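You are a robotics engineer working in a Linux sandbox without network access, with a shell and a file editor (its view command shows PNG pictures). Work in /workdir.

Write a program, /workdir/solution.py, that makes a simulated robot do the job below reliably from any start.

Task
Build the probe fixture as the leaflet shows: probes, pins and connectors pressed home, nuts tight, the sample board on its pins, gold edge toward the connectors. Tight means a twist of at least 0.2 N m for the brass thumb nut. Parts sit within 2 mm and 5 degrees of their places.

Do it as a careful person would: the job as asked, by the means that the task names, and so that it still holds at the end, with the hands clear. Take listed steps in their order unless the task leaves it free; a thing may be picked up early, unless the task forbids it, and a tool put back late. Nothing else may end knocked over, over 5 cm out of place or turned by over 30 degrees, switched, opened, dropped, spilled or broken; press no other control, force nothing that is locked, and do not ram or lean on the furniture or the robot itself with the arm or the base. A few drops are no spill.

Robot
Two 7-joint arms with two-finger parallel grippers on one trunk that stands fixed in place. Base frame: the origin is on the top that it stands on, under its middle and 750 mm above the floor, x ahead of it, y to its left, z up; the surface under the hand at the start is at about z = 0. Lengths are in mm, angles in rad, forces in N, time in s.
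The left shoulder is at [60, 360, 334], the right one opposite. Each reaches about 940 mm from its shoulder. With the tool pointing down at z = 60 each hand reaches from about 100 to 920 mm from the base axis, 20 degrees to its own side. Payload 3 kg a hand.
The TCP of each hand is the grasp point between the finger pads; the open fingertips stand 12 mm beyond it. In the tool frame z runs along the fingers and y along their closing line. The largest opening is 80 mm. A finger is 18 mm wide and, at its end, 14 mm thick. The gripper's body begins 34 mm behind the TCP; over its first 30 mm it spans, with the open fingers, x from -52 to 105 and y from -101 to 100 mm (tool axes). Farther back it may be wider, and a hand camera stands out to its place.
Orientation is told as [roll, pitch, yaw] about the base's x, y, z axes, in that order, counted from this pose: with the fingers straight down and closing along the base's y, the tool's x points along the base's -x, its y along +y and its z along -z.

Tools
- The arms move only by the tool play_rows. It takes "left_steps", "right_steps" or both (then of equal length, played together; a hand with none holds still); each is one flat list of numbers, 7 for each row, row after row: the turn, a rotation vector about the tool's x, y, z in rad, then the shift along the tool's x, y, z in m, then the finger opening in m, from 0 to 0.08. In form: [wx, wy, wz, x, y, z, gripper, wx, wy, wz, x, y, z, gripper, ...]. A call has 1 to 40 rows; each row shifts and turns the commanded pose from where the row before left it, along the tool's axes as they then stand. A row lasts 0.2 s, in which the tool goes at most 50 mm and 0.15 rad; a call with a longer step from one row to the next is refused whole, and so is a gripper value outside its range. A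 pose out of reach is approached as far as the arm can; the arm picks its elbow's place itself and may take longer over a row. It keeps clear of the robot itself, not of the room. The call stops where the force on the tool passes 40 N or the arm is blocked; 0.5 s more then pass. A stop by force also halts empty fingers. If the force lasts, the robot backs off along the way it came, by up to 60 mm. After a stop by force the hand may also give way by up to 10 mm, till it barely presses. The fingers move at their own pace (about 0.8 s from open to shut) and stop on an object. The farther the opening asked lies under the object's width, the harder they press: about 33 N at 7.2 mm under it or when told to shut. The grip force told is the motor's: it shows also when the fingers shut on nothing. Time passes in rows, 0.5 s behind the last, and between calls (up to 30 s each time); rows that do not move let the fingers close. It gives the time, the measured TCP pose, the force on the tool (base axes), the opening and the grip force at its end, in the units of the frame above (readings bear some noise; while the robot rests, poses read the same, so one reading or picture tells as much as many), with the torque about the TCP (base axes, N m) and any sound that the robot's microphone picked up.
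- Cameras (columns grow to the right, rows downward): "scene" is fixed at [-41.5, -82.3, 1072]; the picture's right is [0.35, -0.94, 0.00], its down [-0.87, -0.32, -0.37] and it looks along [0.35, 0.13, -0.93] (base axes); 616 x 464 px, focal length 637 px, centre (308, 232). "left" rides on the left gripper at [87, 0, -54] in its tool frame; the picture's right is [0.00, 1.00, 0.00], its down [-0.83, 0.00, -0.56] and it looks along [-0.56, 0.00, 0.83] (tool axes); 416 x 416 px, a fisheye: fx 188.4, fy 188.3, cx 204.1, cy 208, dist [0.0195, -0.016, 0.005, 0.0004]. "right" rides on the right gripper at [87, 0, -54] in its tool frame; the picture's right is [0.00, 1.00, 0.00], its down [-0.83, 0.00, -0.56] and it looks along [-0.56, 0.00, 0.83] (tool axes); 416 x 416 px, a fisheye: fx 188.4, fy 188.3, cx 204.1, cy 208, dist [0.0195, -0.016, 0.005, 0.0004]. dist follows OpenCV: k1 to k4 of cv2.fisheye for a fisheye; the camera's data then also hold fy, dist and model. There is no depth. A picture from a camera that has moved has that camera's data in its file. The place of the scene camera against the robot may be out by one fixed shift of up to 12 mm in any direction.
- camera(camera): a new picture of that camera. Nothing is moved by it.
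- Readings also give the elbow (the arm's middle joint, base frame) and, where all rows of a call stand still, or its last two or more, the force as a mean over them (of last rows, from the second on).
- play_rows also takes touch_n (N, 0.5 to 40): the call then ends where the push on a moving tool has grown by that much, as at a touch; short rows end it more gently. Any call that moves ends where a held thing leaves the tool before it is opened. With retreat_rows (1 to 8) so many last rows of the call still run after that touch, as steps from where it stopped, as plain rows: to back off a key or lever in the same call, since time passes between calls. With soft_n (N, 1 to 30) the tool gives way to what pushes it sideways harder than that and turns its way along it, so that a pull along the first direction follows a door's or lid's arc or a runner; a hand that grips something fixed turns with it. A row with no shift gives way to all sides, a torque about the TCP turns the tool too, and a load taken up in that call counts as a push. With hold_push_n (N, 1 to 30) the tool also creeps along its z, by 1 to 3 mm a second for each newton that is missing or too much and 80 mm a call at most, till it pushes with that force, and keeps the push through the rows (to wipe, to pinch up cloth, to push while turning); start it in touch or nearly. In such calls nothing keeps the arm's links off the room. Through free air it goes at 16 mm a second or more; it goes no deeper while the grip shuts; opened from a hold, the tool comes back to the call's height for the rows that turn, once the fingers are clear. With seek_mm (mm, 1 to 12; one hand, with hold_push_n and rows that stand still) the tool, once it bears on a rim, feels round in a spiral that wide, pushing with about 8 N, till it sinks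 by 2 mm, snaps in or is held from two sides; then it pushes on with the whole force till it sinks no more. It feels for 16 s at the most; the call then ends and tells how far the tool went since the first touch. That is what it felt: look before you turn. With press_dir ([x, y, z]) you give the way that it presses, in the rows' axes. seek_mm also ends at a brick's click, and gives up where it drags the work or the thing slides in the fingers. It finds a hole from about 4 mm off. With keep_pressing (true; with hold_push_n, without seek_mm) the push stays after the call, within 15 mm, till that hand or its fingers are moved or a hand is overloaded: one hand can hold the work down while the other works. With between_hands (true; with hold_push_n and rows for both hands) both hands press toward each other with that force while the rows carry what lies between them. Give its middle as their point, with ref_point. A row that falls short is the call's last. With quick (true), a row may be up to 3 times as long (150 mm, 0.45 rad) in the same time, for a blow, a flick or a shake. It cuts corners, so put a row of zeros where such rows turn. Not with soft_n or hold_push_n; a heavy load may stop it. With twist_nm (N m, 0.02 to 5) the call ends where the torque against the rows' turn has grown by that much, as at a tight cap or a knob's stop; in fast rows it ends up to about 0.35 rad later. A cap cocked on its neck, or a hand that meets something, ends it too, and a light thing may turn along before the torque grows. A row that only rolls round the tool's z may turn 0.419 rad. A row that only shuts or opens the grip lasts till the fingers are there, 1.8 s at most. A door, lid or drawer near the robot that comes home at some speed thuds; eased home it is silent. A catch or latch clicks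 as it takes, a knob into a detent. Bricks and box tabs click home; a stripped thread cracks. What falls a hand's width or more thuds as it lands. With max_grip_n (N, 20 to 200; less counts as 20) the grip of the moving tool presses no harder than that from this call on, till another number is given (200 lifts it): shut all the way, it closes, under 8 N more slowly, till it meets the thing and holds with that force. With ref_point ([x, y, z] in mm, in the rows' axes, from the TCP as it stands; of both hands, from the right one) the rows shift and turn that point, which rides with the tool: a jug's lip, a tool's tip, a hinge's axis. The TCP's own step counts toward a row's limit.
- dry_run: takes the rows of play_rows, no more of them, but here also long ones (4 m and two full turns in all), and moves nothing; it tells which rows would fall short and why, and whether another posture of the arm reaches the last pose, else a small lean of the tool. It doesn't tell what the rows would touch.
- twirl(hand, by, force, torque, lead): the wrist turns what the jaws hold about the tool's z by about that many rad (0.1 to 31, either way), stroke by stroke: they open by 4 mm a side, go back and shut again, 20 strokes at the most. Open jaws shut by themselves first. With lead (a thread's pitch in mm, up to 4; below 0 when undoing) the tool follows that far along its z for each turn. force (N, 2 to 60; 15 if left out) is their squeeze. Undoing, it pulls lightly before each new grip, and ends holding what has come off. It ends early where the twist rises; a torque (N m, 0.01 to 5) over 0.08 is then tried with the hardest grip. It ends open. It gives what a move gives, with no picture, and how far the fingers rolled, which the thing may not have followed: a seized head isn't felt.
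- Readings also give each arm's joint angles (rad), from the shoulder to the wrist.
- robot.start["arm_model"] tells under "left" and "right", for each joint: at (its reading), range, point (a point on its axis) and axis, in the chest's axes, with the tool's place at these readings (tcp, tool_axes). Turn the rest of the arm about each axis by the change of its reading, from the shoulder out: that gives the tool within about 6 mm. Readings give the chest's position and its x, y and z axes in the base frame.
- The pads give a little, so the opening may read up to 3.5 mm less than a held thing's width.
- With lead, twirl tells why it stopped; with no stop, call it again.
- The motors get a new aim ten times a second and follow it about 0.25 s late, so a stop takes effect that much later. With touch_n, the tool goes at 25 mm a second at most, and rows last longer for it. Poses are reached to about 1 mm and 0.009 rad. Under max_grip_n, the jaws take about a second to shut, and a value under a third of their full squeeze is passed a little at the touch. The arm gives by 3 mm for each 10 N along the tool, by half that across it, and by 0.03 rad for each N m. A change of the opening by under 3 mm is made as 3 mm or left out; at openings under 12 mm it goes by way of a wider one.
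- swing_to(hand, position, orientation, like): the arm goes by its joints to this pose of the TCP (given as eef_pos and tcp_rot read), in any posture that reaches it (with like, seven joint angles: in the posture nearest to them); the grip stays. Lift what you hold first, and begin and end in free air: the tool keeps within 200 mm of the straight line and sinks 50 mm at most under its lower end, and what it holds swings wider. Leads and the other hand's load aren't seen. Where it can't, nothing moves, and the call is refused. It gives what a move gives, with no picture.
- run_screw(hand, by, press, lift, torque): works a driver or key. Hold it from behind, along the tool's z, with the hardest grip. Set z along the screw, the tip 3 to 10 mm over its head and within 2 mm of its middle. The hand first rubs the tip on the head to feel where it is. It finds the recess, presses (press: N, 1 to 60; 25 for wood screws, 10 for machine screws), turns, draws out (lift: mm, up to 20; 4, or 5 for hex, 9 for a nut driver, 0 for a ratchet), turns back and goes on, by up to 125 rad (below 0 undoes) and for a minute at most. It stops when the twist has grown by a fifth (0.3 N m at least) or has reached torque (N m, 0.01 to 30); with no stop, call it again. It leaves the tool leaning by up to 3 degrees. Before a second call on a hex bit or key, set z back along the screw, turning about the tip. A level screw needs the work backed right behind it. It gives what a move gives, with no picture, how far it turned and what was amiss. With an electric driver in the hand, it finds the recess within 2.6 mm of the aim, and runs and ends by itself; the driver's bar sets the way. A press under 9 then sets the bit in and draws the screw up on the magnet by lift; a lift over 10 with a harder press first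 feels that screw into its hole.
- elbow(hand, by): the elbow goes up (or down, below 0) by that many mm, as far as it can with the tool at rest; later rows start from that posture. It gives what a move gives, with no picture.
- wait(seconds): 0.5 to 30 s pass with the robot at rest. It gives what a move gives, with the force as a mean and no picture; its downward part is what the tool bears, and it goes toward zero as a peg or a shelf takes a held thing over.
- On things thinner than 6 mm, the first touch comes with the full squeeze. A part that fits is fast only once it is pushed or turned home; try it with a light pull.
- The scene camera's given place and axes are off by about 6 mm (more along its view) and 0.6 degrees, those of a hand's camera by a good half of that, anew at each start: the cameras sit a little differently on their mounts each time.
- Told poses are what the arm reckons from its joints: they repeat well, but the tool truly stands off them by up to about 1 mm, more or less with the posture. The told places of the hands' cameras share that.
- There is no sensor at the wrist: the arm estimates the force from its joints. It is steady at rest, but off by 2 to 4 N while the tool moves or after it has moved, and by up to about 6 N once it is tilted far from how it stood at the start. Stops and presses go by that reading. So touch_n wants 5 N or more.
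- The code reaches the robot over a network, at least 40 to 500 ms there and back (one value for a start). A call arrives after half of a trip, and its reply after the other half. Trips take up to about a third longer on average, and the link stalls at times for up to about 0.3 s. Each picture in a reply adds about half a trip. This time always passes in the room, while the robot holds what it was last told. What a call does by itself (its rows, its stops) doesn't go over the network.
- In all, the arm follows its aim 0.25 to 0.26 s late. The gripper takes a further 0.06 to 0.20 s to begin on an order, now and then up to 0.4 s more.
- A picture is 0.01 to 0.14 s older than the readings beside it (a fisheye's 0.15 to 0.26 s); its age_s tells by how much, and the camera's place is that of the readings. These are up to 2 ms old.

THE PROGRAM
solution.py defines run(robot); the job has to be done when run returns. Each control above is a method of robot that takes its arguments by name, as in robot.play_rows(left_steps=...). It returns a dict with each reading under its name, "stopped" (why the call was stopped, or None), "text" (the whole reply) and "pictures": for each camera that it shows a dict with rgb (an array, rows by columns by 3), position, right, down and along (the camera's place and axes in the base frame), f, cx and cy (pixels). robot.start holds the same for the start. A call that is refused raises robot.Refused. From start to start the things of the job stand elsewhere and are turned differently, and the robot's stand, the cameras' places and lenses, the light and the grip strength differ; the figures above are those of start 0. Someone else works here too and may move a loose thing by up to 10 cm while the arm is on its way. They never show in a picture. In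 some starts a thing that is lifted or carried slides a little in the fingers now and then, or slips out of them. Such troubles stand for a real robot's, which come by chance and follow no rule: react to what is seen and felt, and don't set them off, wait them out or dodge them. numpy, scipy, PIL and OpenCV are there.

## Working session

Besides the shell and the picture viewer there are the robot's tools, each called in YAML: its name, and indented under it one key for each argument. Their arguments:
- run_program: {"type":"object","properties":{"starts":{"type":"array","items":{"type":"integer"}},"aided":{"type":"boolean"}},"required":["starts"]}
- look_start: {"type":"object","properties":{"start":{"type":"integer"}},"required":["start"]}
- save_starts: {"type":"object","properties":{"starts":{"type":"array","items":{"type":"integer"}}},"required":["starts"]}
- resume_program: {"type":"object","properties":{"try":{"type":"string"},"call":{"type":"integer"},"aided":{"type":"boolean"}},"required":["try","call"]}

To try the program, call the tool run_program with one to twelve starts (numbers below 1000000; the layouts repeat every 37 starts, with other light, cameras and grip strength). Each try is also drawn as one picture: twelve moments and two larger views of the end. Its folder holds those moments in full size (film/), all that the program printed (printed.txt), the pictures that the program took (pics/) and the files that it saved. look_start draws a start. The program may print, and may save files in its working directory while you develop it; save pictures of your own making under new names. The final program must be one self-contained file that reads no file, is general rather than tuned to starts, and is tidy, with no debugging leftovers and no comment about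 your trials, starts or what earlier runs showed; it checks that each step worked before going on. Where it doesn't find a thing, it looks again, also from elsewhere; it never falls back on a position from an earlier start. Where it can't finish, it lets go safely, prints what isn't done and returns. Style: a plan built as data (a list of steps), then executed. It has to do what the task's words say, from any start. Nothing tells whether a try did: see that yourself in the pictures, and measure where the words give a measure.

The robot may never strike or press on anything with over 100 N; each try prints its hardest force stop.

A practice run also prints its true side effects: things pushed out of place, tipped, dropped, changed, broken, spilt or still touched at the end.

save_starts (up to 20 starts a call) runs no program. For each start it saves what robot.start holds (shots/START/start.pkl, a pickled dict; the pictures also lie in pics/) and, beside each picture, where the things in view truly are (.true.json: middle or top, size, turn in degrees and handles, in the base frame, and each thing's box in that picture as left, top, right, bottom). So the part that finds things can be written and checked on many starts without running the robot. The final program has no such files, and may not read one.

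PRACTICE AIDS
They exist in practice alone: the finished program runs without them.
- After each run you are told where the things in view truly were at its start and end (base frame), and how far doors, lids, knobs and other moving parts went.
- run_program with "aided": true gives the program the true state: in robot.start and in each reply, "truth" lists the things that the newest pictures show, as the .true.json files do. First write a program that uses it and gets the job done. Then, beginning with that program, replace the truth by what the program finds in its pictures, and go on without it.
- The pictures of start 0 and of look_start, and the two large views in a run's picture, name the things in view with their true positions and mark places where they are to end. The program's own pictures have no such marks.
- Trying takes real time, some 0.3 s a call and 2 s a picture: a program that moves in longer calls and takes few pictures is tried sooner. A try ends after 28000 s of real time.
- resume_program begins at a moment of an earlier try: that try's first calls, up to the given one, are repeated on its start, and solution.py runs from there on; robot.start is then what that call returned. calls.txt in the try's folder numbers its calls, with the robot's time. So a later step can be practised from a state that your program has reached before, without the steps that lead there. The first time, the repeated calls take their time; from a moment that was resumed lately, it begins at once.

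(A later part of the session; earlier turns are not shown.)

```bash
cd /workdir/w; cat /tmp/reg.txt | tail -60; ps aux | grep python | head
```

```text
Traceback (most recent call last):
  File "/workdir/w/t50.py", line 24, in <module>
    b.locate([k for k in KINDS.values() if k.name not in LARGE],views,np.clip(around(tray.middle,260),(70,70,-700,-700),(540,540,700,700)),[5])
    ~~~~~~~~^^^^^^^^^^^^^^^^^^^^^^^^^^^^^^^^^^^^^^^^^^^^^^^^^^^^^^^^^^^^^^^^^^^^^^^^^^^^^^^^^^^^^^^^^^^^^^^^^^^^^^^^^^^^^^^^^^^^^^^^^^^^^^^^^^^
  File "/workdir/w/sol.py", line 1291, in locate
    for thing in find(kind, self.missing(kind), views, where, levels, self.known(), kind.stances[stances],
                 ~~~~^^^^^^^^^^^^^^^^^^^^^^^^^^^^^^^^^^^^^^^^^^^^^^^^^^^^^^^^^^^^^^^^^^^^^^^^^^^^^^^^^^^^^
  File "/workdir/w/sol.py", line 810, in find
    candidates += filter(plausible, search(kind, stance, count - len(sure), views, area, levels, [*others, *sure]))
  File "/workdir/w/sol.py", line 1307, in plausible
    if sum(length(place - thing.middle) < 7 for place in self.missed) > (thing.score >= SURE):
                                                         ^^^^^^^^^^^
AttributeError: 'Bench' object has no attribute 'missed'
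Traceback (most recent call last):
  File "/workdir/w/t50.py", line 24, in <module>
    b.locate([k for k in KINDS.values() if k.name not in LARGE],views,np.clip(around(tray.middle,260),(70,70,-700,-700),(540,540,700,700)),[5])
    ~~~~~~~~^^^^^^^^^^^^^^^^^^^^^^^^^^^^^^^^^^^^^^^^^^^^^^^^^^^^^^^^^^^^^^^^^^^^^^^^^^^^^^^^^^^^^^^^^^^^^^^^^^^^^^^^^^^^^^^^^^^^^^^^^^^^^^^^^^^
  File "/workdir/w/sol.py", line 1291, in locate
    for thing in find(kind, self.missing(kind), views, where, levels, self.known(), kind.stances[stances],
                 ~~~~^^^^^^^^^^^^^^^^^^^^^^^^^^^^^^^^^^^^^^^^^^^^^^^^^^^^^^^^^^^^^^^^^^^^^^^^^^^^^^^^^^^^^
  File "/workdir/w/sol.py", line 810, in find
    candidates += filter(plausible, search(kind, stance, count - len(sure), views, area, levels, [*others, *sure]))
  File "/workdir/w/sol.py", line 1307, in plausible
    if sum(length(place - thing.middle) < 7 for place in self.missed) > (thing.score >= SURE):
                                                         ^^^^^^^^^^^
AttributeError: 'Bench' object has no attribute 'missed'
Traceback (most recent call last):
  File "/workdir/w/t50.py", line 24, in <module>
    b.locate([k for k in KINDS.values() if k.name not in LARGE],views,np.clip(around(tray.middle,260),(70,70,-700,-700),(540,540,700,700)),[5])
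    ~~~~~~~~^^^^^^^^^^^^^^^^^^^^^^^^^^^^^^^^^^^^^^^^^^^^^^^^^^^^^^^^^^^^^^^^^^^^^^^^^^^^^^^^^^^^^^^^^^^^^^^^^^^^^^^^^^^^^^^^^^^^^^^^^^^^^^^^^^^
  File "/workdir/w/sol.py", line 1291, in locate
    for thing in find(kind, self.missing(kind), views, where, levels, self.known(), kind.stances[stances],
                 ~~~~^^^^^^^^^^^^^^^^^^^^^^^^^^^^^^^^^^^^^^^^^^^^^^^^^^^^^^^^^^^^^^^^^^^^^^^^^^^^^^^^^^^^^
  File "/workdir/w/sol.py", line 810, in find
    candidates += filter(plausible, search(kind, stance, count - len(sure), views, area, levels, [*others, *sure]))
  File "/workdir/w/sol.py", line 1307, in plausible
    if sum(length(place - thing.middle) < 7 for place in self.missed) > (thing.score >= SURE):
                                                         ^^^^^^^^^^^
AttributeError: 'Bench' object has no attribute 'missed'
Traceback (most recent call last):
  File "/workdir/w/t50.py", line 24, in <module>
    b.locate([k for k in KINDS.values() if k.name not in LARGE],views,np.clip(around(tray.middle,260),(70,70,-700,-700),(540,540,700,700)),[5])
    ~~~~~~~~^^^^^^^^^^^^^^^^^^^^^^^^^^^^^^^^^^^^^^^^^^^^^^^^^^^^^^^^^^^^^^^^^^^^^^^^^^^^^^^^^^^^^^^^^^^^^^^^^^^^^^^^^^^^^^^^^^^^^^^^^^^^^^^^^^^
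  File "/workdir/w/sol.py", line 1291, in locate
    for thing in find(kind, self.missing(kind), views, where, levels, self.known(), kind.stances[stances],
                 ~~~~^^^^^^^^^^^^^^^^^^^^^^^^^^^^^^^^^^^^^^^^^^^^^^^^^^^^^^^^^^^^^^^^^^^^^^^^^^^^^^^^^^^^^
  File "/workdir/w/sol.py", line 810, in find
    candidates += filter(plausible, search(kind, stance, count - len(sure), views, area, levels, [*others, *sure]))
  File "/workdir/w/sol.py", line 1307, in plausible
    if sum(length(place - thing.middle) < 7 for place in self.missed) > (thing.score >= SURE):
                                                         ^^^^^^^^^^^
AttributeError: 'Bench' object has no attribute 'missed'
agent    15060  0.0  0.0   4320  2652 ?        S    17:55   0:00 grep python
```

```bash
cd /workdir/w; cat src/85_job.py
```

```text
# ---------------------------------------------------------------- the skills

THREAD_PITCH, STROKE = 1.5, 3.2
TURNING_GRIPS = [Grip(Pose(tool_axes(0, lean), 15.5 * Z), 25, 4 * abs(lean)) for lean in (0, 0.13, -0.13, 0.26, -0.26)]


def likeliest(misses):
    """Where a narrow hole most likely lies, across and along the fingers' closing line, after these misses."""
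    grid = np.dstack(np.meshgrid(*[np.linspace(-3, 3, 61)] * 2))
    chance = np.exp(-1.3 * length(grid / (0.9, 0.55)))
    for miss in misses:
        chance *= 1 - 0.92 * np.exp(-(length(grid - miss) / 0.7) ** 4)
    return grid.reshape(-1, 2)[blur(chance, 4).argmax()]


class Job(Bench):
    """What the robot does with the parts. Each skill checks its result and raises Mishap if it is amiss."""

    def creep(self, arm, target, step=10):
        """Goes on to the target till something is touched twice. Tells whether it got about there."""
        for _ in range(2):
            if not arm.go(target, step=step, touch_n=6)[0] or length(arm.pose.p - target.p) < 2:
                return True
        return length(arm.pose.p - target.p) < 4

    def grasp(self, arm, thing, grip, play, giver=None):
        """Checks the thing's place from close by, goes in and shuts the fingers on it."""
        tool = thing.pose @ grip.pose
        back = -55 * tool.R[:, 2]
        arm.opening = grip.width + play
        self.travel(arm, tool + back, [tool], alone=not giver)
        view, others = arm.look(), self.known(but=thing)
        if giver:
            others = [Thing(hand(round(giver.gap), round(giver.gap)), giver.pose)]
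        doubt = [0.01, 0.01, 0.01, 1.5, 1.5, 1.5] if giver else [0.01, 0.01, 0.1, 3, 3, 0.5]
        pose = fit(thing.shape, thing.pose, [view], doubt, others)
        if giver or match(replace(thing, pose=pose), [view], others) > 0.45 * min(thing.score, 0.5):
            thing.pose = pose
        elif thing not in self.trusted:
            thing.score = 0
            raise Mishap(f"the {thing.kind.name} doesn't seem to be where it was")
        target = thing.pose @ grip.pose
        reached = self.creep(arm, target + back * 0.6) and self.creep(arm, target)
        if reached:
            arm.shut()
        if not reached or not (2 if grip.cost is None else grip.width - 3.5) < arm.gap < grip.width + 2.5:
            arm.shunned.append(tool)
            self.missed += [thing.middle] * (arm.gap < 2)
            arm.open(grip.width + play)
            arm.go(arm.aim + back * min(1, length(arm.pose.p - (tool + back).p) / 55), step=15)
            thing.score *= bool(giver)
            raise Mishap(f"the fingers didn't get hold of the {thing.kind.name}")
        off = target.inverse()(arm.pose.p) * [1, 0, 1]
        arm.held, arm.grip = thing, grip._replace(pose=grip.pose @ Pose(p=off), width=min(grip.width, round(arm.gap) + 2))
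        thing.lost_at = None

    def lift(self, arm):
        """Raises the part just grasped. One beside an arm's column is drawn away first, lest it catch there."""
        cloud, away = arm.held.pose(arm.held.shape.cloud), 0
        for one in self.arms:
            near = length((cloud - one.shoulder)[:, :2]).min()
            away = away + unit((arm.held.middle - one.shoulder) * [1, 1, 0]) * max(0, 125 - near)
        arm.play([arm.aim + 9 * Z, arm.aim + 12 * Z + away, arm.aim + 30 * Z + away], step=10)

    def check_hold(self, arm, view):
        """Fits the held part to a new view, since it may have slid or turned between the pads. Tells whether it could."""
        thing, tool, tried = arm.held, arm.pose, []
        views, fingers = [view.bare], [Thing(hand(arm.grip.width + 1, arm.grip.width + 1), tool)]
        for slide, swing in product((0, 3, 6, 9, -3, -6), [0] if thing.kind.round else (0, 0.12, -0.12, 0.25, -0.25)):
            moved = bool(slide or swing)
            doubt = [0, 0, 0, 0.2, 0.3] if thing.kind.round else [2e-4 * thing.shape.radius, 0.03, 0.01, 1, 0.4]
            pose = thing.pose.turned(swing * tool.R[:, 1], tool.p) + -slide * Z
            for _ in range(1 + (thing.kind.name in LARGE)):
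                pose = fit(thing.shape, pose, views, [*doubt, 0.3 + moved], fingers, tool.R, tool.p)
            tried.append((match(replace(thing, pose=pose), views, fingers) - 0.06 * bool(slide) - 0.4 * abs(swing), pose))
        score, pose = max(tried, key=lambda trial: trial[0])
        if score > 0.15:
            thing.pose, arm.grip = pose, arm.grip._replace(pose=pose.inverse() @ tool)
        return score > 0.15

    def release(self, arm):
        arm.open(max(arm.gap + 7, 18))
        arm.go(arm.aim + 50 * Z, step=20)

    def tell_ends(self, giver, taker, grip):
        """Looks at the face of a board that was seen only from behind, where its ends are alike. Tells the grip that fits."""
        board = giver.held
        tool = board.pose @ grip.pose
        self.travel(taker, tool + -55 * tool.R[:, 2], alone=False)
        views = [taker.look()]
        poses = [fit(BOARD, board.pose @ spin, views, [0.02] * 3 + [2] * 3) for spin in spins(2)]
        board.pose = max(poses, key=lambda pose: match(replace(board, pose=pose), views))
        giver.grip = giver.grip._replace(pose=board.pose.inverse() @ giver.pose)
        return min(board.kind.grips, key=lambda one: angle_between(board.pose @ one.pose, tool) + abs(one.cost - grip.cost) / 20)

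    def hand_over(self, way):
        giver, taker, thing = way.pick.arm, way.place.arm, way.thing
        self.travel(giver, way.tool)
        self.check_hold(giver, giver.look())
        thing.pose = thing.pose @ way.twin
        giver.grip = giver.grip._replace(pose=way.twin.inverse() @ giver.grip.pose)
        grip = self.tell_ends(giver, taker, way.place.grip) if thing.shape is BOARD else way.place.grip
        self.grasp(taker, thing, grip, 10, giver)
        giver.open(giver.gap + 7)
        giver.go(giver.aim + -70 * giver.aim.R[:, 2], step=15)
        return taker

    def set_down(self, arm):
        """Lays the held part on a free spot of the table."""
        thing, grip, options = arm.held, arm.grip, []
        taken = np.vstack([self.bulky, *[other.pose(other.shape.cloud[::4]) for other in self.known(but=thing)]])
        spots = np.array(list(product(spread(130, 440, 25), spread(-420, 520, 25))))
        room = np.array([length(taken[:, :2] - spot).min() for spot in spots]) - thing.shape.radius
        trunk = length(spots[:, None] - np.vstack([one.columns for one in self.arms])).min(1) - thing.shape.radius
        merit = (np.minimum(room, 70) + 0.25 * np.minimum(trunk, 240) - 0.04 * length(spots - arm.pose.p[:2])
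                 - 0.1 * np.abs(spots[:, 1]))
        levels = [Pose(), Pose(thing.pose.R), Pose(turn(-tilt_of(-arm.pose.R[:, 2])) @ thing.pose.R)]
        level = min(levels, key=lambda pose: pose(thing.shape.middle)[2] - thing.shape.lowest(pose)
                    + tilt_cost(pose @ grip.pose) / 2)
        for i in best_apart(merit - merit.min(), spots, 60, 6):
            poses = [Pose(spin.R @ level.R, [*spots[i], 0] - spin.R @ level.R @ thing.shape.middle) for spin in spins(12)]
            poses = [pose + -min(pose(thing.shape.cloud)[:, 2].min(), hand(20, 20).lowest(pose @ grip.pose) - 1) * Z
                     for pose in poses]
            for hold in holds([arm], grip, poses, self.surroundings(poses[0].p, thing), (7,)):
                options.append((hold.cost - 0.2 * merit[i], hold.pose @ grip.pose))
        for _, tool in sorted(options, key=lambda option: option[0]):
            if self.try_travel(arm, tool + 50 * Z, [tool]):
                self.creep(arm, tool + -2 * Z, step=3)
                self.release(arm)
                thing.score = 0
                return
        raise Unfinished(f"there is no free spot for the {thing.kind.name}")

    def choose(self, things, seat):
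        """The cheapest way to bring one of the things to the seat. Easy ways are sought first."""
        at_seat = self.surroundings(seat.p + 20 * Z)
        for bound in (3, 6, 11, 20, 2 * TOO_HARD):
            way = Way(bound, None, None)
            for thing in things:
                other = best_way(self.arms, thing, seat, self.surroundings(thing.middle, thing), at_seat, way.cost)
                way = other if other.thing else way
            if way.thing:
                return way
        self.forget_failures()
        things[0].score = 0
        raise Mishap(f"the fingers find no room around the {things[0].kind.name}")

    def fetch(self, step):
        """Takes a part of the step's kind in a grip that suits its seat. Tells which arm has it, if one has."""
        seat = self.base.pose @ step.seat
        if all(thing.seat for thing in self.known(step.part)):
            self.hunt(KINDS[step.part], (self.known("tray") + [self.base])[0].middle)
        loose = [thing for thing in self.known(step.part) if not thing.seat]
        in_the_way = [thing for thing in loose
                      if (abs(self.base.pose.inverse()(thing.middle)) < BASE.halves[0] * [1, 1, 9]).all()]
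        way = self.choose(in_the_way or loose, seat)
        arm, way.thing.pose = way.pick.arm, way.pick.pose
        self.grasp(arm, way.thing, way.pick.grip, way.pick.play)
        self.lift(arm)
        if not way.place:
            self.set_down(arm)
            raise Mishap(f"the {step.part} was laid where it can be gripped better")
        return self.hand_over(way) if way.tool else arm

    def touch_down(self, arm, step, home):
        """Lifts the held part clear and lowers it toward home till it touches. Tells how high it stays."""
        top = home + (step.entry + 3) * Z
        arm.play([arm.aim + max(0, top.p[2] - arm.aim.p[2]) * Z, top, top], step=8)
        arm.go(home + (step.rest - 1.5) * Z, step=step.pace, touch_n=6)
        return arm.pose.p[2] - home.p[2]

    def peck(self, arm, step, home):
        """Touches down around home till the part sinks in deeper than on the rim. Tells whether it did."""
        across = unit(np.cross(home.R[:, 1], Z))
        axes, misses, heights = np.array([across, np.cross(Z, across)]), [], [step.entry + 0.7]
        for last in np.arange(10) == 9:
            shift = misses[np.argmin(heights[1:])] if last else likeliest(misses)
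            heights.append(self.touch_down(arm, step, home + shift @ axes))
            if heights[-1] < np.median(heights[:-1]) - (0.7 if last else 1.2):
                return True
            misses.append(axes @ (arm.pose.p - home.p))
        return False

    def press_in(self, arm, step, home, width):
        """Finds the hole and presses the part into it. Tells whether it was heard to snap home.

        A push that is stopped backs off and may draw the part out again, so it is repeated while the hand stays high.
        """
        if not self.peck(arm, step, home):
            return False
        entered, snapped = arm.pose, False
        for _ in range(3):
            heard = arm.shove(step.push, arm.pose.p[2] - home.p[2])
            snapped = snapped or "snap" in heard or "snap" in arm.seek(step.push, width)
            arm.go(entered + (arm.pose.p - entered.p)[2] * Z, strict=False)
            if not snapped or arm.pose.p[2] - home.p[2] < 1.3:
                break
        return snapped

    def slip_on(self, arm, step, home, width):
        """Lowers the part over its studs or pins, feeling for them if it stops high. Tells whether it went down."""
        slack = min(5, step.entry / 3)
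        if self.touch_down(arm, step, home) > slack / 2:
            arm.seek(step.push, width)
        return arm.pose.p[2] - home.p[2] < slack and length((arm.pose.p - home.p)[:2]) < width + 2

    def catch_thread(self, arm, step, home, _):
        """Sets the nut on its stud and gives it a first turn. Tells whether it then withstands a light pull."""
        if not self.peck(arm, step, home):
            return False
        self.stroke(arm, self.free_turn(arm, arm.held.pose, arm.grip), strict=False)
        return arm.go(arm.aim + 5 * Z, step=1, touch_n=6)[0]

    def insert(self, arm, step):
        """Brings the held part over its seat and puts it on. Tells whether it went home."""
        thing, seat = arm.held, self.base.pose @ step.seat
        twins = [seat @ twin for twin in thing.kind.twins]
        if step.rest:
            twins = sorted(twins, key=lambda pose: -self.free_turn(arm, pose, arm.grip))[:6]
        options = holds([arm], arm.grip, twins, self.surroundings(seat.p + 20 * Z), (7,))
        if not options or not thing.kind.goes_on_in(arm.grip):
            return False
        seat = self.base.pose.inverse() @ options[0].pose

        def over(height):
            return self.base.pose @ (seat + height * Z) @ arm.grip.pose

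        def hidden(tool, field=np.pi):
            """The share of the base that lies behind the part, or more than this angle off the camera's axis."""
            points = (tool.inverse() @ self.base.pose)(BASE.core)
            behind = np.isfinite(thing.shape.entries(arm.grip.pose(MOUNT.p), arm.grip.pose(points))).any(1)
            return (behind | (unit(points - MOUNT.p) @ MOUNT.R[:, 2] < np.cos(field))).mean()

        def align():
            """Finds the part and the base anew. Tells whether the part still hangs as it should."""
            view = arm.look()
            sound = self.check_hold(arm, view) or thing.kind.name not in LARGE
            if sound and hidden(arm.pose) < 0.6:
                self.check_base(view)
            return sound

        high = CARRY - over(0).p[2]
        lookouts = [(over(high) + aside * self.base.pose.R[:, 1], abs(aside) / 50) for aside in (0, 90, -90, 130, -130)]
        lookout, _ = min(lookouts, key=lambda option: option[1] + arm.strain(option[0]) + 10 * hidden(option[0], 1.05))
        self.travel(arm, lookout, [over(high), over(0)])
        if not align():
            return False
        if length(over(high).p - arm.aim.p) > 15:
            arm.go(over(high))
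        for width in (3, 4, 6):
            arm.go(over(step.entry + 9), step=20)
            if align() and step.seating(self, arm, step, over(0), width):
                thing.seat = seat + step.rest * Z
                self.move_base(self.base.pose)
                return True
            arm.go(arm.aim + max(0, (over(step.entry + 5).p - arm.aim.p)[2]) * Z, step=8)
        return False

    def as_seen(self, thing, views):
        """A part that should be on its seat, as the views show it there or a little higher."""
        self.check_base(views[-1], thing)
        others = self.known(but=thing)
        seen = [replace(thing, pose=fit(thing.shape, thing.pose + rise * Z, views, [0.01, 0.01, 0.02, 0.5, 0.5, 2], others))
                for rise in (0, 3.5, 7)]
        return max((replace(one, score=match(one, views, others)) for one in seen), key=lambda one: one.score)

    def check_level(self, arm, thing):
        """Checks in a picture, and in doubt in two more, that the part lies right down on its seat."""
        views = [arm.look()]
        for doubts in range(3):
            views += self.look_at(thing.middle, views) if doubts else []
            seen = self.as_seen(thing, views)
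            if seen.score > 0.2 and length(seen.middle - thing.middle) < 2:
                return
        thing.pose, thing.score, thing.seat = seen.pose, seen.score * (seen.score > SURE), None
        raise Mishap(f"the {thing.kind.name} doesn't sit on its seat")

    def tamp(self, arm, thing, force):
        """Presses on the middle of a part's top with the shut fingers, which levels it if it went in cocked."""
        above, opening, tips = arm.aim, arm.opening, hand(0, 0).cloud @ arm.aim.R.T
        top = thing.middle + thing.shape.halves[0][2] * Z
        tool = Pose(above.R, top - tips[tips[:, 2] < tips[:, 2].min() + 0.8].mean(0))
        arm.shut()
        arm.go(tool + 10 * Z, step=20)
        if arm.go(tool + -3 * Z, step=2, touch_n=6)[0]:
            arm.shove(force, max(0, arm.pose.p[2] - tool.p[2]))
        arm.go(above, step=20)
        arm.open(opening)

    def leave(self, arm, step):
        """Lets go of a seated part and checks that it stays.

        A small one that is hard to see or seems to stand high is felt for, and a push fit is pressed once more.
        """
        thing, tool, width = arm.held, arm.aim, arm.gap
        self.release(arm)
        if step.tamp:
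            self.tamp(arm, thing, step.tamp)
        if thing.kind.name in LARGE:
            return self.check_level(arm, thing)
        seen, pressed = self.as_seen(thing, [arm.look()]), step.seating is Job.press_in
        if seen.score < 0.2 or (pressed and seen.middle[2] > thing.middle[2] + 2):
            self.creep(arm, tool)
            arm.shut()
            if abs(arm.gap - width) > 2.5:
                thing.score, thing.seat = 0, None
            elif pressed:
                arm.shove(step.push, 2)
                arm.go(tool + (arm.pose.p - tool.p)[2] * Z, strict=False)
            self.release(arm)
            if not thing.seat:
                raise Mishap(f"the {thing.kind.name} didn't stay on its seat")

    def mount(self, step):
        """Puts a part of the step's kind on its seat, unless one is there. Tells which it is."""
        for thing in self.known(step.part):
            place = self.base.pose.inverse() @ thing.pose
            if step.rest and not thing.seat and not any(arm.held for arm in self.arms) and place.R[2, 2] > 0.98:
                if length((place.p - step.seat.p)[:2]) < 3:
                    thing.seat = step.seat + max(0, place.p[2] - step.seat.p[2]) * Z
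            if thing.seat and length((thing.seat.p - step.seat.p)[:2]) < 1:
                return thing
        arm = next((arm for arm in self.arms if arm.held), None) or self.fetch(step)
        thing = arm.held
        if not self.insert(arm, step):
            self.set_down(arm)
            self.base.score = 0
            raise Mishap(f"the {step.part} didn't go home")
        self.leave(arm, step)
        return thing

    def free_turn(self, arm, pose, grip):
        """How far the arm can turn a nut clockwise from this pose on, in this grip."""
        leaflets = Surroundings(pose.p, self.known("leaflet"), self.bulky)
        for angle in np.arange(0, STROKE + 0.1, 0.2):
            tool = pose.turned(-angle * Z, pose.p) @ grip.pose
            if arm.strain(tool) + leaflets.cramp(hand(25, 35), tool) > 3:
                return max(0, angle - 0.2)
        return STROKE

    def stroke(self, arm, angle, lead=THREAD_PITCH, pace=ROLL - 0.005, **options):
        """Turns the tool clockwise about the nut, sinking with the thread. Tells whether the twist stopped it."""
        start, axis = arm.aim, (arm.aim @ arm.grip.pose.inverse()).p
        turns = np.linspace(0, angle, int(abs(angle) / pace) + 2)[1:]
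        poses = [start.turned(-a * Z, axis) + -a * lead / (2 * np.pi) * Z for a in turns]
        return arm.play([*poses, poses[-1]], **options)[0]

    def screw_on(self, step):
        """Puts a nut on its stud and runs it down, stroke by stroke, till the twist shows that it is tight."""
        nut, options = self.mount(step), []
        for arm, spin, grip in product(self.arms, nut.kind.twins, TURNING_GRIPS):
            tool = Pose(spin.R, nut.pose.p) @ grip.pose
            angle = self.free_turn(arm, Pose(spin.R, nut.pose.p), grip)
            twist = arm.bearing(tool)[2] - angle / 2
            cost = grip.cost + abs(twist) / 3 - angle + length(arm.aim.p - tool.p) / 1000
            if angle > 0.3:
                options.append((cost, arm, grip, tool.R, angle))
        if not options:
            self.forget_failures()
            raise Mishap("the hand finds no room to turn the nut")
        _, arm, grip, R, angle = min(options, key=lambda option: option[0])

        def start():
            return Pose(R, nut.pose(grip.pose.p))

        def take_hold():
            """Opens the fingers, turns them back and shuts them anew. Tells whether the nut is between them."""
            arm.opening = 35
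            back = np.linspace(arm.bearing(start())[1] - arm.bearing(arm.aim)[1], 0, 9)
            arm.play([arm.aim, *[start().turned(-a * Z, nut.pose.p) for a in back[:: 1 if back[0] > 0.4 else 8]], start()])
            arm.shut()
            return abs(arm.gap - grip.width) < 2.5

        arm.opening = 35
        self.travel(arm, start() + 30 * Z, [start()])
        self.check_base(arm.look())
        arm.grip, stops, turned, down, tight = grip, 0, 0, False, False
        reached = self.creep(arm, start())
        while reached and turned < 55 and take_hold():
            if stops >= (3 if down else 5):
                self.stroke(arm, 0.6, 0, pace=0.1, strict=False)
                tight = True
                break
            if stops or turned > 42:
                stopped = self.stroke(arm, 0.6, 0, pace=0.1, twist_nm=0.23)
            else:
                stopped = self.stroke(arm, angle, THREAD_PITCH * (not down), twist_nm=0.3)
            done = max(0.3, arm.bearing(start())[1] - arm.bearing(arm.pose)[1])
            stops, turned = (stops + 1) * stopped, turned + done
            nut.seat = Pose(p=np.maximum(step.seat.p, nut.seat.p - done * THREAD_PITCH / (2 * np.pi) * Z))
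            down = nut.seat.p[2] == step.seat.p[2]
            self.move_base(self.base.pose)
        self.release(arm)
        if tight:
            nut.seat = step.seat
            self.move_base(self.base.pose)
        if not (tight and down):
            self.check_level(arm, nut)
        if not tight:
            raise Mishap("the nut doesn't get tight")

    def do(self, step):
        """Does a step. After a Mishap it finds what is lost and tries again, every third time from the arms' rest."""
        for attempt in range(1, 19):
            try:
                for arm in self.arms * (attempt % 3 == 0):
                    self.park(arm)
                self.find_lost()
                return step.skill(self, step) if step.part else step.skill(self)
            except (Mishap, self.refused) as mishap:
                print(f"{step.name}: {mishap}.")
        raise Unfinished("it failed again and again")

    def clear_away(self):
        """Lays down whatever is still held and takes both hands away, in up to three attempts."""
        for arm in self.arms * 3:
            try:
                if arm.held:
                    self.set_down(arm)
                self.park(arm)
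            except (Mishap, Unfinished, self.refused) as trouble:
                print(f"While clearing away: {trouble}.")
```

```bash
cd /workdir/w; cat src/80_bench.py; cat src/90_plan.py
```

```text
# ---------------------------------------------------------------- keeping track of the table

TABLE = 30, 540, -540, 660
IN_VIEW = (130, -480, 0), (460, 600, 50)


class Unfinished(Exception):
    """The job can't be finished."""


def assembly(parts):
    """The base with these parts seated on it, as one kind of thing. Where the plate is on, that is its main body."""
    parts = sorted(parts, key=lambda part: part.kind.name != "plate")
    solids = [solid._replace(middle=part.seat(solid.middle)) for part in parts for solid in part.shape.solids]
    first = sum(part.kind.name == "plate" for part in parts)
    return replace(KINDS["base"], shape=Shape(*solids[:first], *BASE.solids, *solids[first:], step=4), shown=1 - len(parts) / 60)


class Bench:
    """The arms and what is known of the things before them. A thing with a score of zero is lost."""

    def __init__(self, robot):
        self.arms, self.refused = [Arm(robot, "right"), Arm(robot, "left")], robot.Refused
        self.things, self.trusted, self.missed, self.bulky = [], [], [], np.zeros((0, 3))

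    def known(self, name=None, but=None):
        adrift = not any(t.score > 0 and t.kind.name == "base" for t in self.things)
        return [t for t in self.things
                if t.score > 0 and not (t.seat and adrift) and t is not but and name in (None, t.kind.name)]

    @property
    def base(self):
        return self.known("base")[0]

    def surroundings(self, place, but=None):
        carried = [arm.held for arm in self.arms]
        return Surroundings(place, [thing for thing in self.known(but=but) if thing not in carried], self.bulky)

    def path(self, arm, target, lowest=CARRY):
        """The lowest route to the target that keeps the hand and its load off the leaflet."""
        points = hand(80, 80).cloud[::12]
        if arm.held:
            points = np.vstack([points, arm.grip.pose.inverse()(arm.held.shape.cloud[::5])])
        for height in (lowest, lowest + 60, lowest + 140):
            route = arm.route(target, height)
            if all(leaflet.gap(pose(points)).min() > 15 for leaflet in self.known("leaflet") for pose in route):
                break
        return [*route, *[target + rise * Z for rise in (60, 40, 20) if target.p[2] + rise < height], target, target]

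    def park(self, arm, lowest=CARRY):
        if not arm.resting:
            for on_the_spot in (True, False):
                if arm.reaches(self.path(arm, arm.rest, lowest)):
                    break
                arm.unwind(on_the_spot)
            arm.play(self.path(arm, arm.rest, lowest))

    def try_travel(self, arm, target, onward=(), alone=True):
        """Takes the arm to the target, if it reaches that and the poses that follow. If not, the last is shunned.

        Beside anything bulky the hand feels its way down.
        """
        for other in self.arms:
            if alone and other is not arm:
                self.park(other)
        if abs(arm.joints[2]) > 0.6:
            arm.unwind()
        path = self.path(arm, target)
        arm.shunned.append([target, *onward][-1])
        if not arm.reaches([*path, *onward]):
            return False
        above = target + (CARRY - target.p[2]) * Z
        wary = target.p[2] < CARRY - 10 and any(length((self.bulky - target.p)[:, :2]) < 150)
        arm.play(self.path(arm, above) if wary else path)
        if wary and arm.go(target, step=20, touch_n=12)[0]:
            arm.go(above)
            return False
        arm.shunned.pop()
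        return True

    def forget_failures(self):
        for arm in self.arms:
            arm.shunned.clear()

    def travel(self, arm, target, onward=(), alone=True):
        if not self.try_travel(arm, target, onward, alone):
            raise Mishap(f"the {arm.side} arm doesn't reach the place in that posture")

    def look_at(self, point, earlier=()):
        """A list with a close view of a point, from a side that the earlier views leave out, if a hand gets there."""
        near, options = self.surroundings(point + 60 * Z), []
        lowest = 92 if all(self.known(name) for name in ("base", "plate", "board")) else 145
        for yaw, pitch, far in product(np.arange(12) * np.pi / 6, (0, 0.35), (90, 130, 180)):
            R = tool_axes(yaw, pitch)
            pose = Pose(R, point - R @ [58 - 0.53 * far, 0, far])
            cost = far / 30 + pitch + near.cramp(hand(80, 80), pose + -20 * Z) + TOO_HARD * (pose.p[2] < lowest)
            cost += sum(5 * np.exp(-length(pose(MOUNT.p) - view.eye.p) / 50) for view in earlier)
            for arm in self.arms:
                effort = length(pose.p - arm.aim.p) / 300 + 0.5 * abs(arm.bearing(pose)[1] - arm.bearing(arm.aim)[1])
                options.append((cost + effort + arm.strain(pose) + 100 * bool(arm.held), arm, pose))
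        for _, arm, pose in sorted(options, key=lambda option: option[0])[:8]:
            arm.opening = 0 if arm.held else 80
            if self.try_travel(arm, pose):
                return [arm.look()]
        return []

    def sweep(self, shift=0):
        """Views of the whole table, taken with the free hands."""
        views = []
        for arm in [arm for arm in self.arms if not arm.held]:
            shots, arm.opening = [], 80
            for i, y in enumerate(np.arange(590, 140, -110) if arm.sign > 0 else np.arange(-510, 160, 110)):
                if self.try_travel(arm, Pose(tool_axes(0, 0.2), (315 + 90 * ((i + shift) % 2), y, CARRY))):
                    shots.append(arm.shoot())
            if arm.white is None:
                arm.mount, arm.white = calibrate([picture for picture, _, _ in shots])
            views += [arm.view(*shot) for shot in shots]
        return views

    def missing(self, kind):
        return kind.count - len(self.known(kind.name))

    def note(self, thing):
        thing.kind = KINDS[thing.kind.name]
        thing.shape = LEAFLET_STAND if thing.kind.name == "leaflet" else thing.kind.shape
        self.things.append(straighten(thing))

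    def locate(self, kinds, views, area, levels):
        """Notes the missing things of these kinds that the views show: first those that are easy to tell."""
        for kind, tray in product(kinds, self.known("tray")):
            for place in kind.racks:
                thing = Thing(kind.shape, tray.pose @ Pose(p=place), kind, Stance(np.eye(3), 0, 0, place[2]))
                if self.missing(kind) and not any(overlap(thing, other) for other in self.known()):
                    if settle(thing, nearest(views, thing.middle), self.known(), 1.0).score > 0.22:
                        self.note(thing)
        examined = []
        for stances in (slice(1), slice(None)):
            doubtful = []
            for kind in kinds:
                where = (400, 640, -400, 400) if kind.name == "leaflet" else area
                for thing in find(kind, self.missing(kind), views, where, levels, self.known(), kind.stances[stances],
                                  self.plausible):
                    if self.missing(kind) and (certain(thing, views) or kind.name == "leaflet"):
                        self.note(thing)
                    elif not any(other.kind is kind and overlap(thing, other) for other in examined):
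                        doubtful.append(thing)
            for thing in sorted(doubtful, key=lambda thing: -thing.score):
                if self.missing(thing.kind) and not any(overlap(thing, other) for other in self.known()):
                    examined.append(thing)
                    self.look_closer(thing, views)

    def plausible(self, thing):
        """Whether the thing is clear of the robot's trunk and of the table, and has something to rest on.

        Nor is it believed where the fingers have shut on nothing: once if it matches poorly, else twice.
        """
        if sum(length(place - thing.middle) < 7 for place in self.missed) > (thing.score >= SURE):
            return False
        cloud = thing.pose(thing.shape.cloud)
        if any(any(length(arm.columns - thing.middle[:2]) < (120, 75)) for arm in self.arms) or cloud[:, 2].min() < -5:
            return False
        return (cloud[:, 2].min() < 5 or thing.kind.name in LARGE or any(other.gap(cloud).min() < 4 for other in self.known())
                or any(length(self.bulky - thing.middle) < 30))

    def look_closer(self, thing, views):
        """Notes a doubtful thing as two closer views show it, if they do."""
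        count = len(views)
        for _ in range(2):
            views += self.look_at(thing.middle, views)
        area, level = around(thing.middle, 25), thing.shape.lowest(thing.pose)
        found = find(thing.kind, len(views) > count, views, area, [level], self.known(), thing.kind.stances, self.plausible)
        if found:
            self.note(found[0])

    def hunt(self, kind, place):
        """Looks for one more thing of a kind, near a place and then ever farther from it.

        If that fails, it combs the table patch by patch and is content with a poorer match.
        """
        place, views, missing = np.array([*place[:2], 20]), [], self.missing(kind)
        levels = (12, 45, 80) if kind.name in LARGE else (4, 37, 70)[:2 + any(t.seat for t in self.known("plate"))]
        for reach, ring, count in ((50, 0, 2), (170, 90, 4), (330, 220, 6), (1200, 0, 0)):
            for angle in np.arange(count) * 2 * np.pi / max(1, count):
                spot = place + ring * np.array([np.cos(angle), np.sin(angle), 0])
                views += self.look_at(np.clip(spot, *IN_VIEW), views)
            views += [] if count else self.sweep(1)
            area = np.clip(around(place, reach), np.repeat(TABLE[::2], 2), np.repeat(TABLE[1::2], 2))
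            if views:
                self.locate([kind], views, area, levels)
            if self.missing(kind) < missing:
                return
        stances = [*kind.stances, *[one._replace(axes=turn(0.4 * Y) @ one.axes, period=2 * np.pi) for one in kind.stances]]
        lenient = replace(kind, stances=[one._replace(least=0.8 * one.least) for one in stances])
        patches = [place, *product(spread(*TABLE[:2], 105), spread(*TABLE[2:], 105), [20])]
        for spot in sorted(np.array(patches), key=lambda spot: length(spot - place))[:36]:
            views += self.look_at(np.clip(spot, *IN_VIEW), views)
            self.locate([lenient], views, around(spot, 58), np.arange(levels[0], levels[-1] + 20, 16.5))
            if self.missing(kind) < missing:
                return
        raise Unfinished(f"the {kind.name} wasn't found")

    def survey(self):
        for arm in self.arms:
            self.park(arm, lowest=340)
        views = self.sweep()
        self.bulky = find_bulky(views, (90, 620, -700, 800))
        self.locate([KINDS[name] for name in LARGE], views, TABLE, [17])
        if not self.known("base"):
            self.hunt(KINDS["base"], (300, 100))
        area = TABLE
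        for tray in self.known("tray"):
            area = np.clip(around(tray.middle, 260), (70, 70, -700, -700), (540, 540, 700, 700))
            for x, y in ((-55, 10), (-55, 90), (55, 90), (55, 10)):
                views += self.look_at(tray.pose((x, y, 15)), views)
        self.locate([kind for kind in KINDS.values() if kind.name not in LARGE], views, area, [5])
        for kind in KINDS.values():
            while kind.grips and self.missing(kind):
                self.hunt(kind, self.known("tray")[0].pose((0, 70, 0)) if self.known("tray") else (350, -100))

    def find_lost(self):
        """Looks again for whatever seems no longer to be where it was. What is there after all is trusted for a while."""
        self.trusted = []
        for thing in sorted((t for t in self.things if t.score == 0), key=lambda thing: thing.kind.name != "base"):
            place = thing.middle if thing.lost_at is None else thing.lost_at
            self.hunt(assembly([t for t in self.things if t.seat]) if thing.kind.name == "base" else thing.kind, place)
            self.things[-1].lost_at = place if self.things[-1].score < SURE else None
            self.things.remove(thing)
            self.trusted += [found for found in self.known(thing.kind.name) if length(found.middle - thing.middle) < 4]
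            self.move_base(self.base.pose)

    def move_base(self, pose):
        self.base.pose = pose
        for thing in self.things:
            if thing.seat:
                thing.pose = pose @ thing.seat

    def check_base(self, view, but=None):
        """Fits the base to a new view."""
        cover = [plate for plate in self.known("plate", but) if plate.seat]
        kind, others = assembly(cover), [t for t in self.known(but=self.base) if t not in cover]
        level = Pose(turn(self.base.pose.yaw * Z), self.base.pose.p * [1, 1, 0])
        tried = []
        for step in (0, 3, 8):
            rough = polish(kind.shape, FLAT, level.R[None], level(kind.shape.middle)[None], [view], step)[0] if step else level
            pose = fit(kind.shape, rough, [view], [0, 0, 0.02, 2, 2, 0.4], others)
            tried.append((match(Thing(kind.shape, pose, kind), [view], others), pose))
            if tried[-1][0] > SURE:
                break
        score, pose = max(tried, key=lambda trial: trial[0])
        if score > 0.2:
            self.move_base(pose)
        elif self.base not in self.trusted and unhidden(view, level(kind.shape.core), others).mean() > 0.4:
            self.base.score = 0
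            raise Mishap("the base doesn't seem to be where it was")


# ---------------------------------------------------------------- the plan

# seat: where the part's foot ends, in the base's frame; seating: how it is brought there from above;
# entry: how far above the seat it first meets the fixture; push: the force to seat it (N);
# tamp: the force with which it is then pressed level; rest: how high it stays till it is turned;
# pace: the length of a row while it feels its way down.
Step = namedtuple("Step", "name skill part seat seating entry push tamp rest pace", defaults=(None, None, None, 0, 0, 0, 0, 2))


def mount(part, x, y, level, seating, skill=Job.mount, **how):
    return Step(f"the {part} at ({x}, {y})", skill, part, Pose(p=(x, y, level)), seating, **how)


PLAN = [
    Step("finding the parts", Job.survey),
    *[mount(f"{colour} probe", x, y, 36, Job.press_in, entry=10, push=17)
      for colour, places in SOCKETS.items() for x, y in places],
    *[mount("pin", x, y, 36, Job.press_in, entry=10, push=25) for x, y in BUSHINGS],
    mount("grey connector", -45, -66, 37, Job.press_in, entry=10.5, push=26, tamp=18),
    mount("green connector", 45, -66, 37, Job.press_in, entry=10.5, push=26, tamp=18),
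    *[mount("spacer", x, y, 35, Job.slip_on, entry=44, push=8, pace=4) for x, y in STUDS],
    mount("plate", 0, 20, 64, Job.slip_on, entry=30, push=10, pace=4),
    *[mount("nut", x, y, 69, Job.catch_thread, Job.screw_on, entry=10, rest=8, pace=1) for x, y in STUDS],
    mount("board", 0, 20, 83, Job.slip_on, entry=11, push=6),
]


def run(robot):
    job, left = Job(robot), list(PLAN)
    try:
        while left:
            job.do(left[0])
            left.pop(0)
    except Unfinished as reason:
        print(f"Stopped, because {reason}. Not done: {'; '.join(step.name for step in left)}.")
    job.clear_away()
    if not left:
        print("The fixture is built.")
```

```bash
cd /workdir/w; sed -i 's/^\(\s*\)b\.locate(\[k for k in KINDS.values() if k.name not in LARGE\]/\1b.missed=[]; b.locate([k for k in KINDS.values() if k.name not in LARGE]/' t50.py; grep -n "Bench\|missed" t50.py; ls ../runs | tail -12; grep -n -v "^\s*$" ../runs/038_start52/printed.txt | cut -c1-200 | head -60
```

```text
16:b=Bench.__new__(Bench); b.things=[t for t in S[-1].things if t.kind.name in LARGE]; b.arms=Job(types.SimpleNamespace(Refused=KeyError,start=pickle.load(open('/workdir/shots/0/start.pkl','rb')))).arms
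24:b.missed=[]; b.locate([k for k in KINDS.values() if k.name not in LARGE],views,np.clip(around(tray.middle,260),(70,70,-700,-700),(540,540,700,700)),[5])
037_start47
037_start52
037_start60
037_start63
038_start39
038_start42
038_start43
038_start45
038_start52
038_start53
038_start56
038_start58
1:the plate at (0, 20): the left arm doesn't reach the place in that posture.
2:the plate at (0, 20): the fingers didn't get hold of the plate.
3:the plate at (0, 20): the left arm doesn't reach the place in that posture.
4:the plate at (0, 20): the fingers didn't get hold of the plate.
5:the plate at (0, 20): the plate slipped out of the fingers.
6:the nut at (-86, -18): the nut slipped out of the fingers.
7:the board at (0, 20): the board slipped out of the fingers.
8:the board at (0, 20): the board slipped out of the fingers.
9:The fixture is built.
10:Traceback (most recent call last):
11:  File "<frozen runpy>", line 203, in _run_module_as_main
12:  File "<frozen runpy>", line 88, in _run_code
15:  File "solution.py", line 2009, in run
16:    _run2(robot); raise RuntimeError('end of a practice build that drops parts on purpose')
17:                  ^^^^^^^^^^^^^^^^^^^^^^^^^^^^^^^^^^^^^^^^^^^^^^^^^^^^^^^^^^^^^^^^^^^^^^^^^
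18:RuntimeError: end of a practice build that drops parts on purpose
```

```bash
cd /workdir/w; cat lg.py; wc -l ../runs/038_start52/log.txt ../runs/038_start42/log.txt; grep -n -i "mishap\|doesn't\|didn't\|STEP\|drop" ../runs/038_start42/log.txt | cut -c1-220 | head -60
```

```text
"""lg.py run from_step [to_step] [-s]: compact log"""
import sys,re,glob
f=glob.glob(f'/workdir/runs/{sys.argv[1]}')[0]+'/log.txt'; short='-s' in sys.argv; A=[a for a in sys.argv[2:] if a!='-s']
a=int(A[0]); b=int(A[1]) if len(A)>1 else a; on=False
for l in open(f):
    m=re.match(r'== STEP (\d+)',l)
    if m: on=a<=int(m[1])<=b
    if not on: continue
    l=l.rstrip()
    if short and l.startswith('  #') and not any(k in l for k in('seek','dry','camera','limit')): continue
    if short and 'check_base' in l: continue
    l=re.sub(r'STOP stopped in row \d+ \(\w+ hand\): the force on the tool changed.*?(?= the |$)','TOUCH',l)
    l=re.sub(r'STOP stopped in row \d+ \(\w+ hand\): ','STOP ',l); l=re.sub(r'the \w+ tool went since the first touch','went',l)
    l=re.sub(r"[{}']",'',l).replace('hold_push_n','push').replace('it sank and bears again, or is','sank').replace('-0.00','0').replace('0.00','0').replace('camera ','')
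    l=re.sub(r' q3 \S+','',l) if '-q' not in sys.argv and 'swing' not in l else l
    print(l[:220])
  486 ../runs/038_start52/log.txt
  528 ../runs/038_start42/log.txt
 1014 total
1:== STEP 0 finding the parts after call 0 at 0s
70:== STEP 7 the pin at (-56, 20) after call 64 at 102s
101:== STEP 8 the pin at (56, 20) after call 86 at 149s
133:== STEP 11 the spacer at (-86, -18) after call 110 at 192s
160:== STEP 12 the spacer at (86, 58) after call 128 at 220s
187:== STEP 13 the spacer at (86, -18) after call 146 at 249s
192:MISHAP the spacer doesn't seem to be where it was
229:== STEP 14 the spacer at (-86, 58) after call 177 at 307s
256:== STEP 15 the plate at (0, 20) after call 195 at 334s
284:== STEP 16 the nut at (-86, -18) after call 216 at 372s
295:DROP nut (335.7,165.0,160.2)
297:MISHAP the nut slipped out of the fingers
331:== STEP 20 the board at (0, 20) after call 252 at 430s
346:MISHAP the board was laid where it can be gripped better
363:DROP board (217.1,72.3,160.7)
365:MISHAP the board slipped out of the fingers
406:MISHAP the right arm doesn't reach the place in that posture
410:MISHAP the right arm doesn't reach the place in that posture
414:MISHAP the right arm doesn't reach the place in that posture
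421:MISHAP the board didn't go home
447:DROP board (241.0,35.5,160.7)
449:MISHAP the board slipped out of the fingers
```

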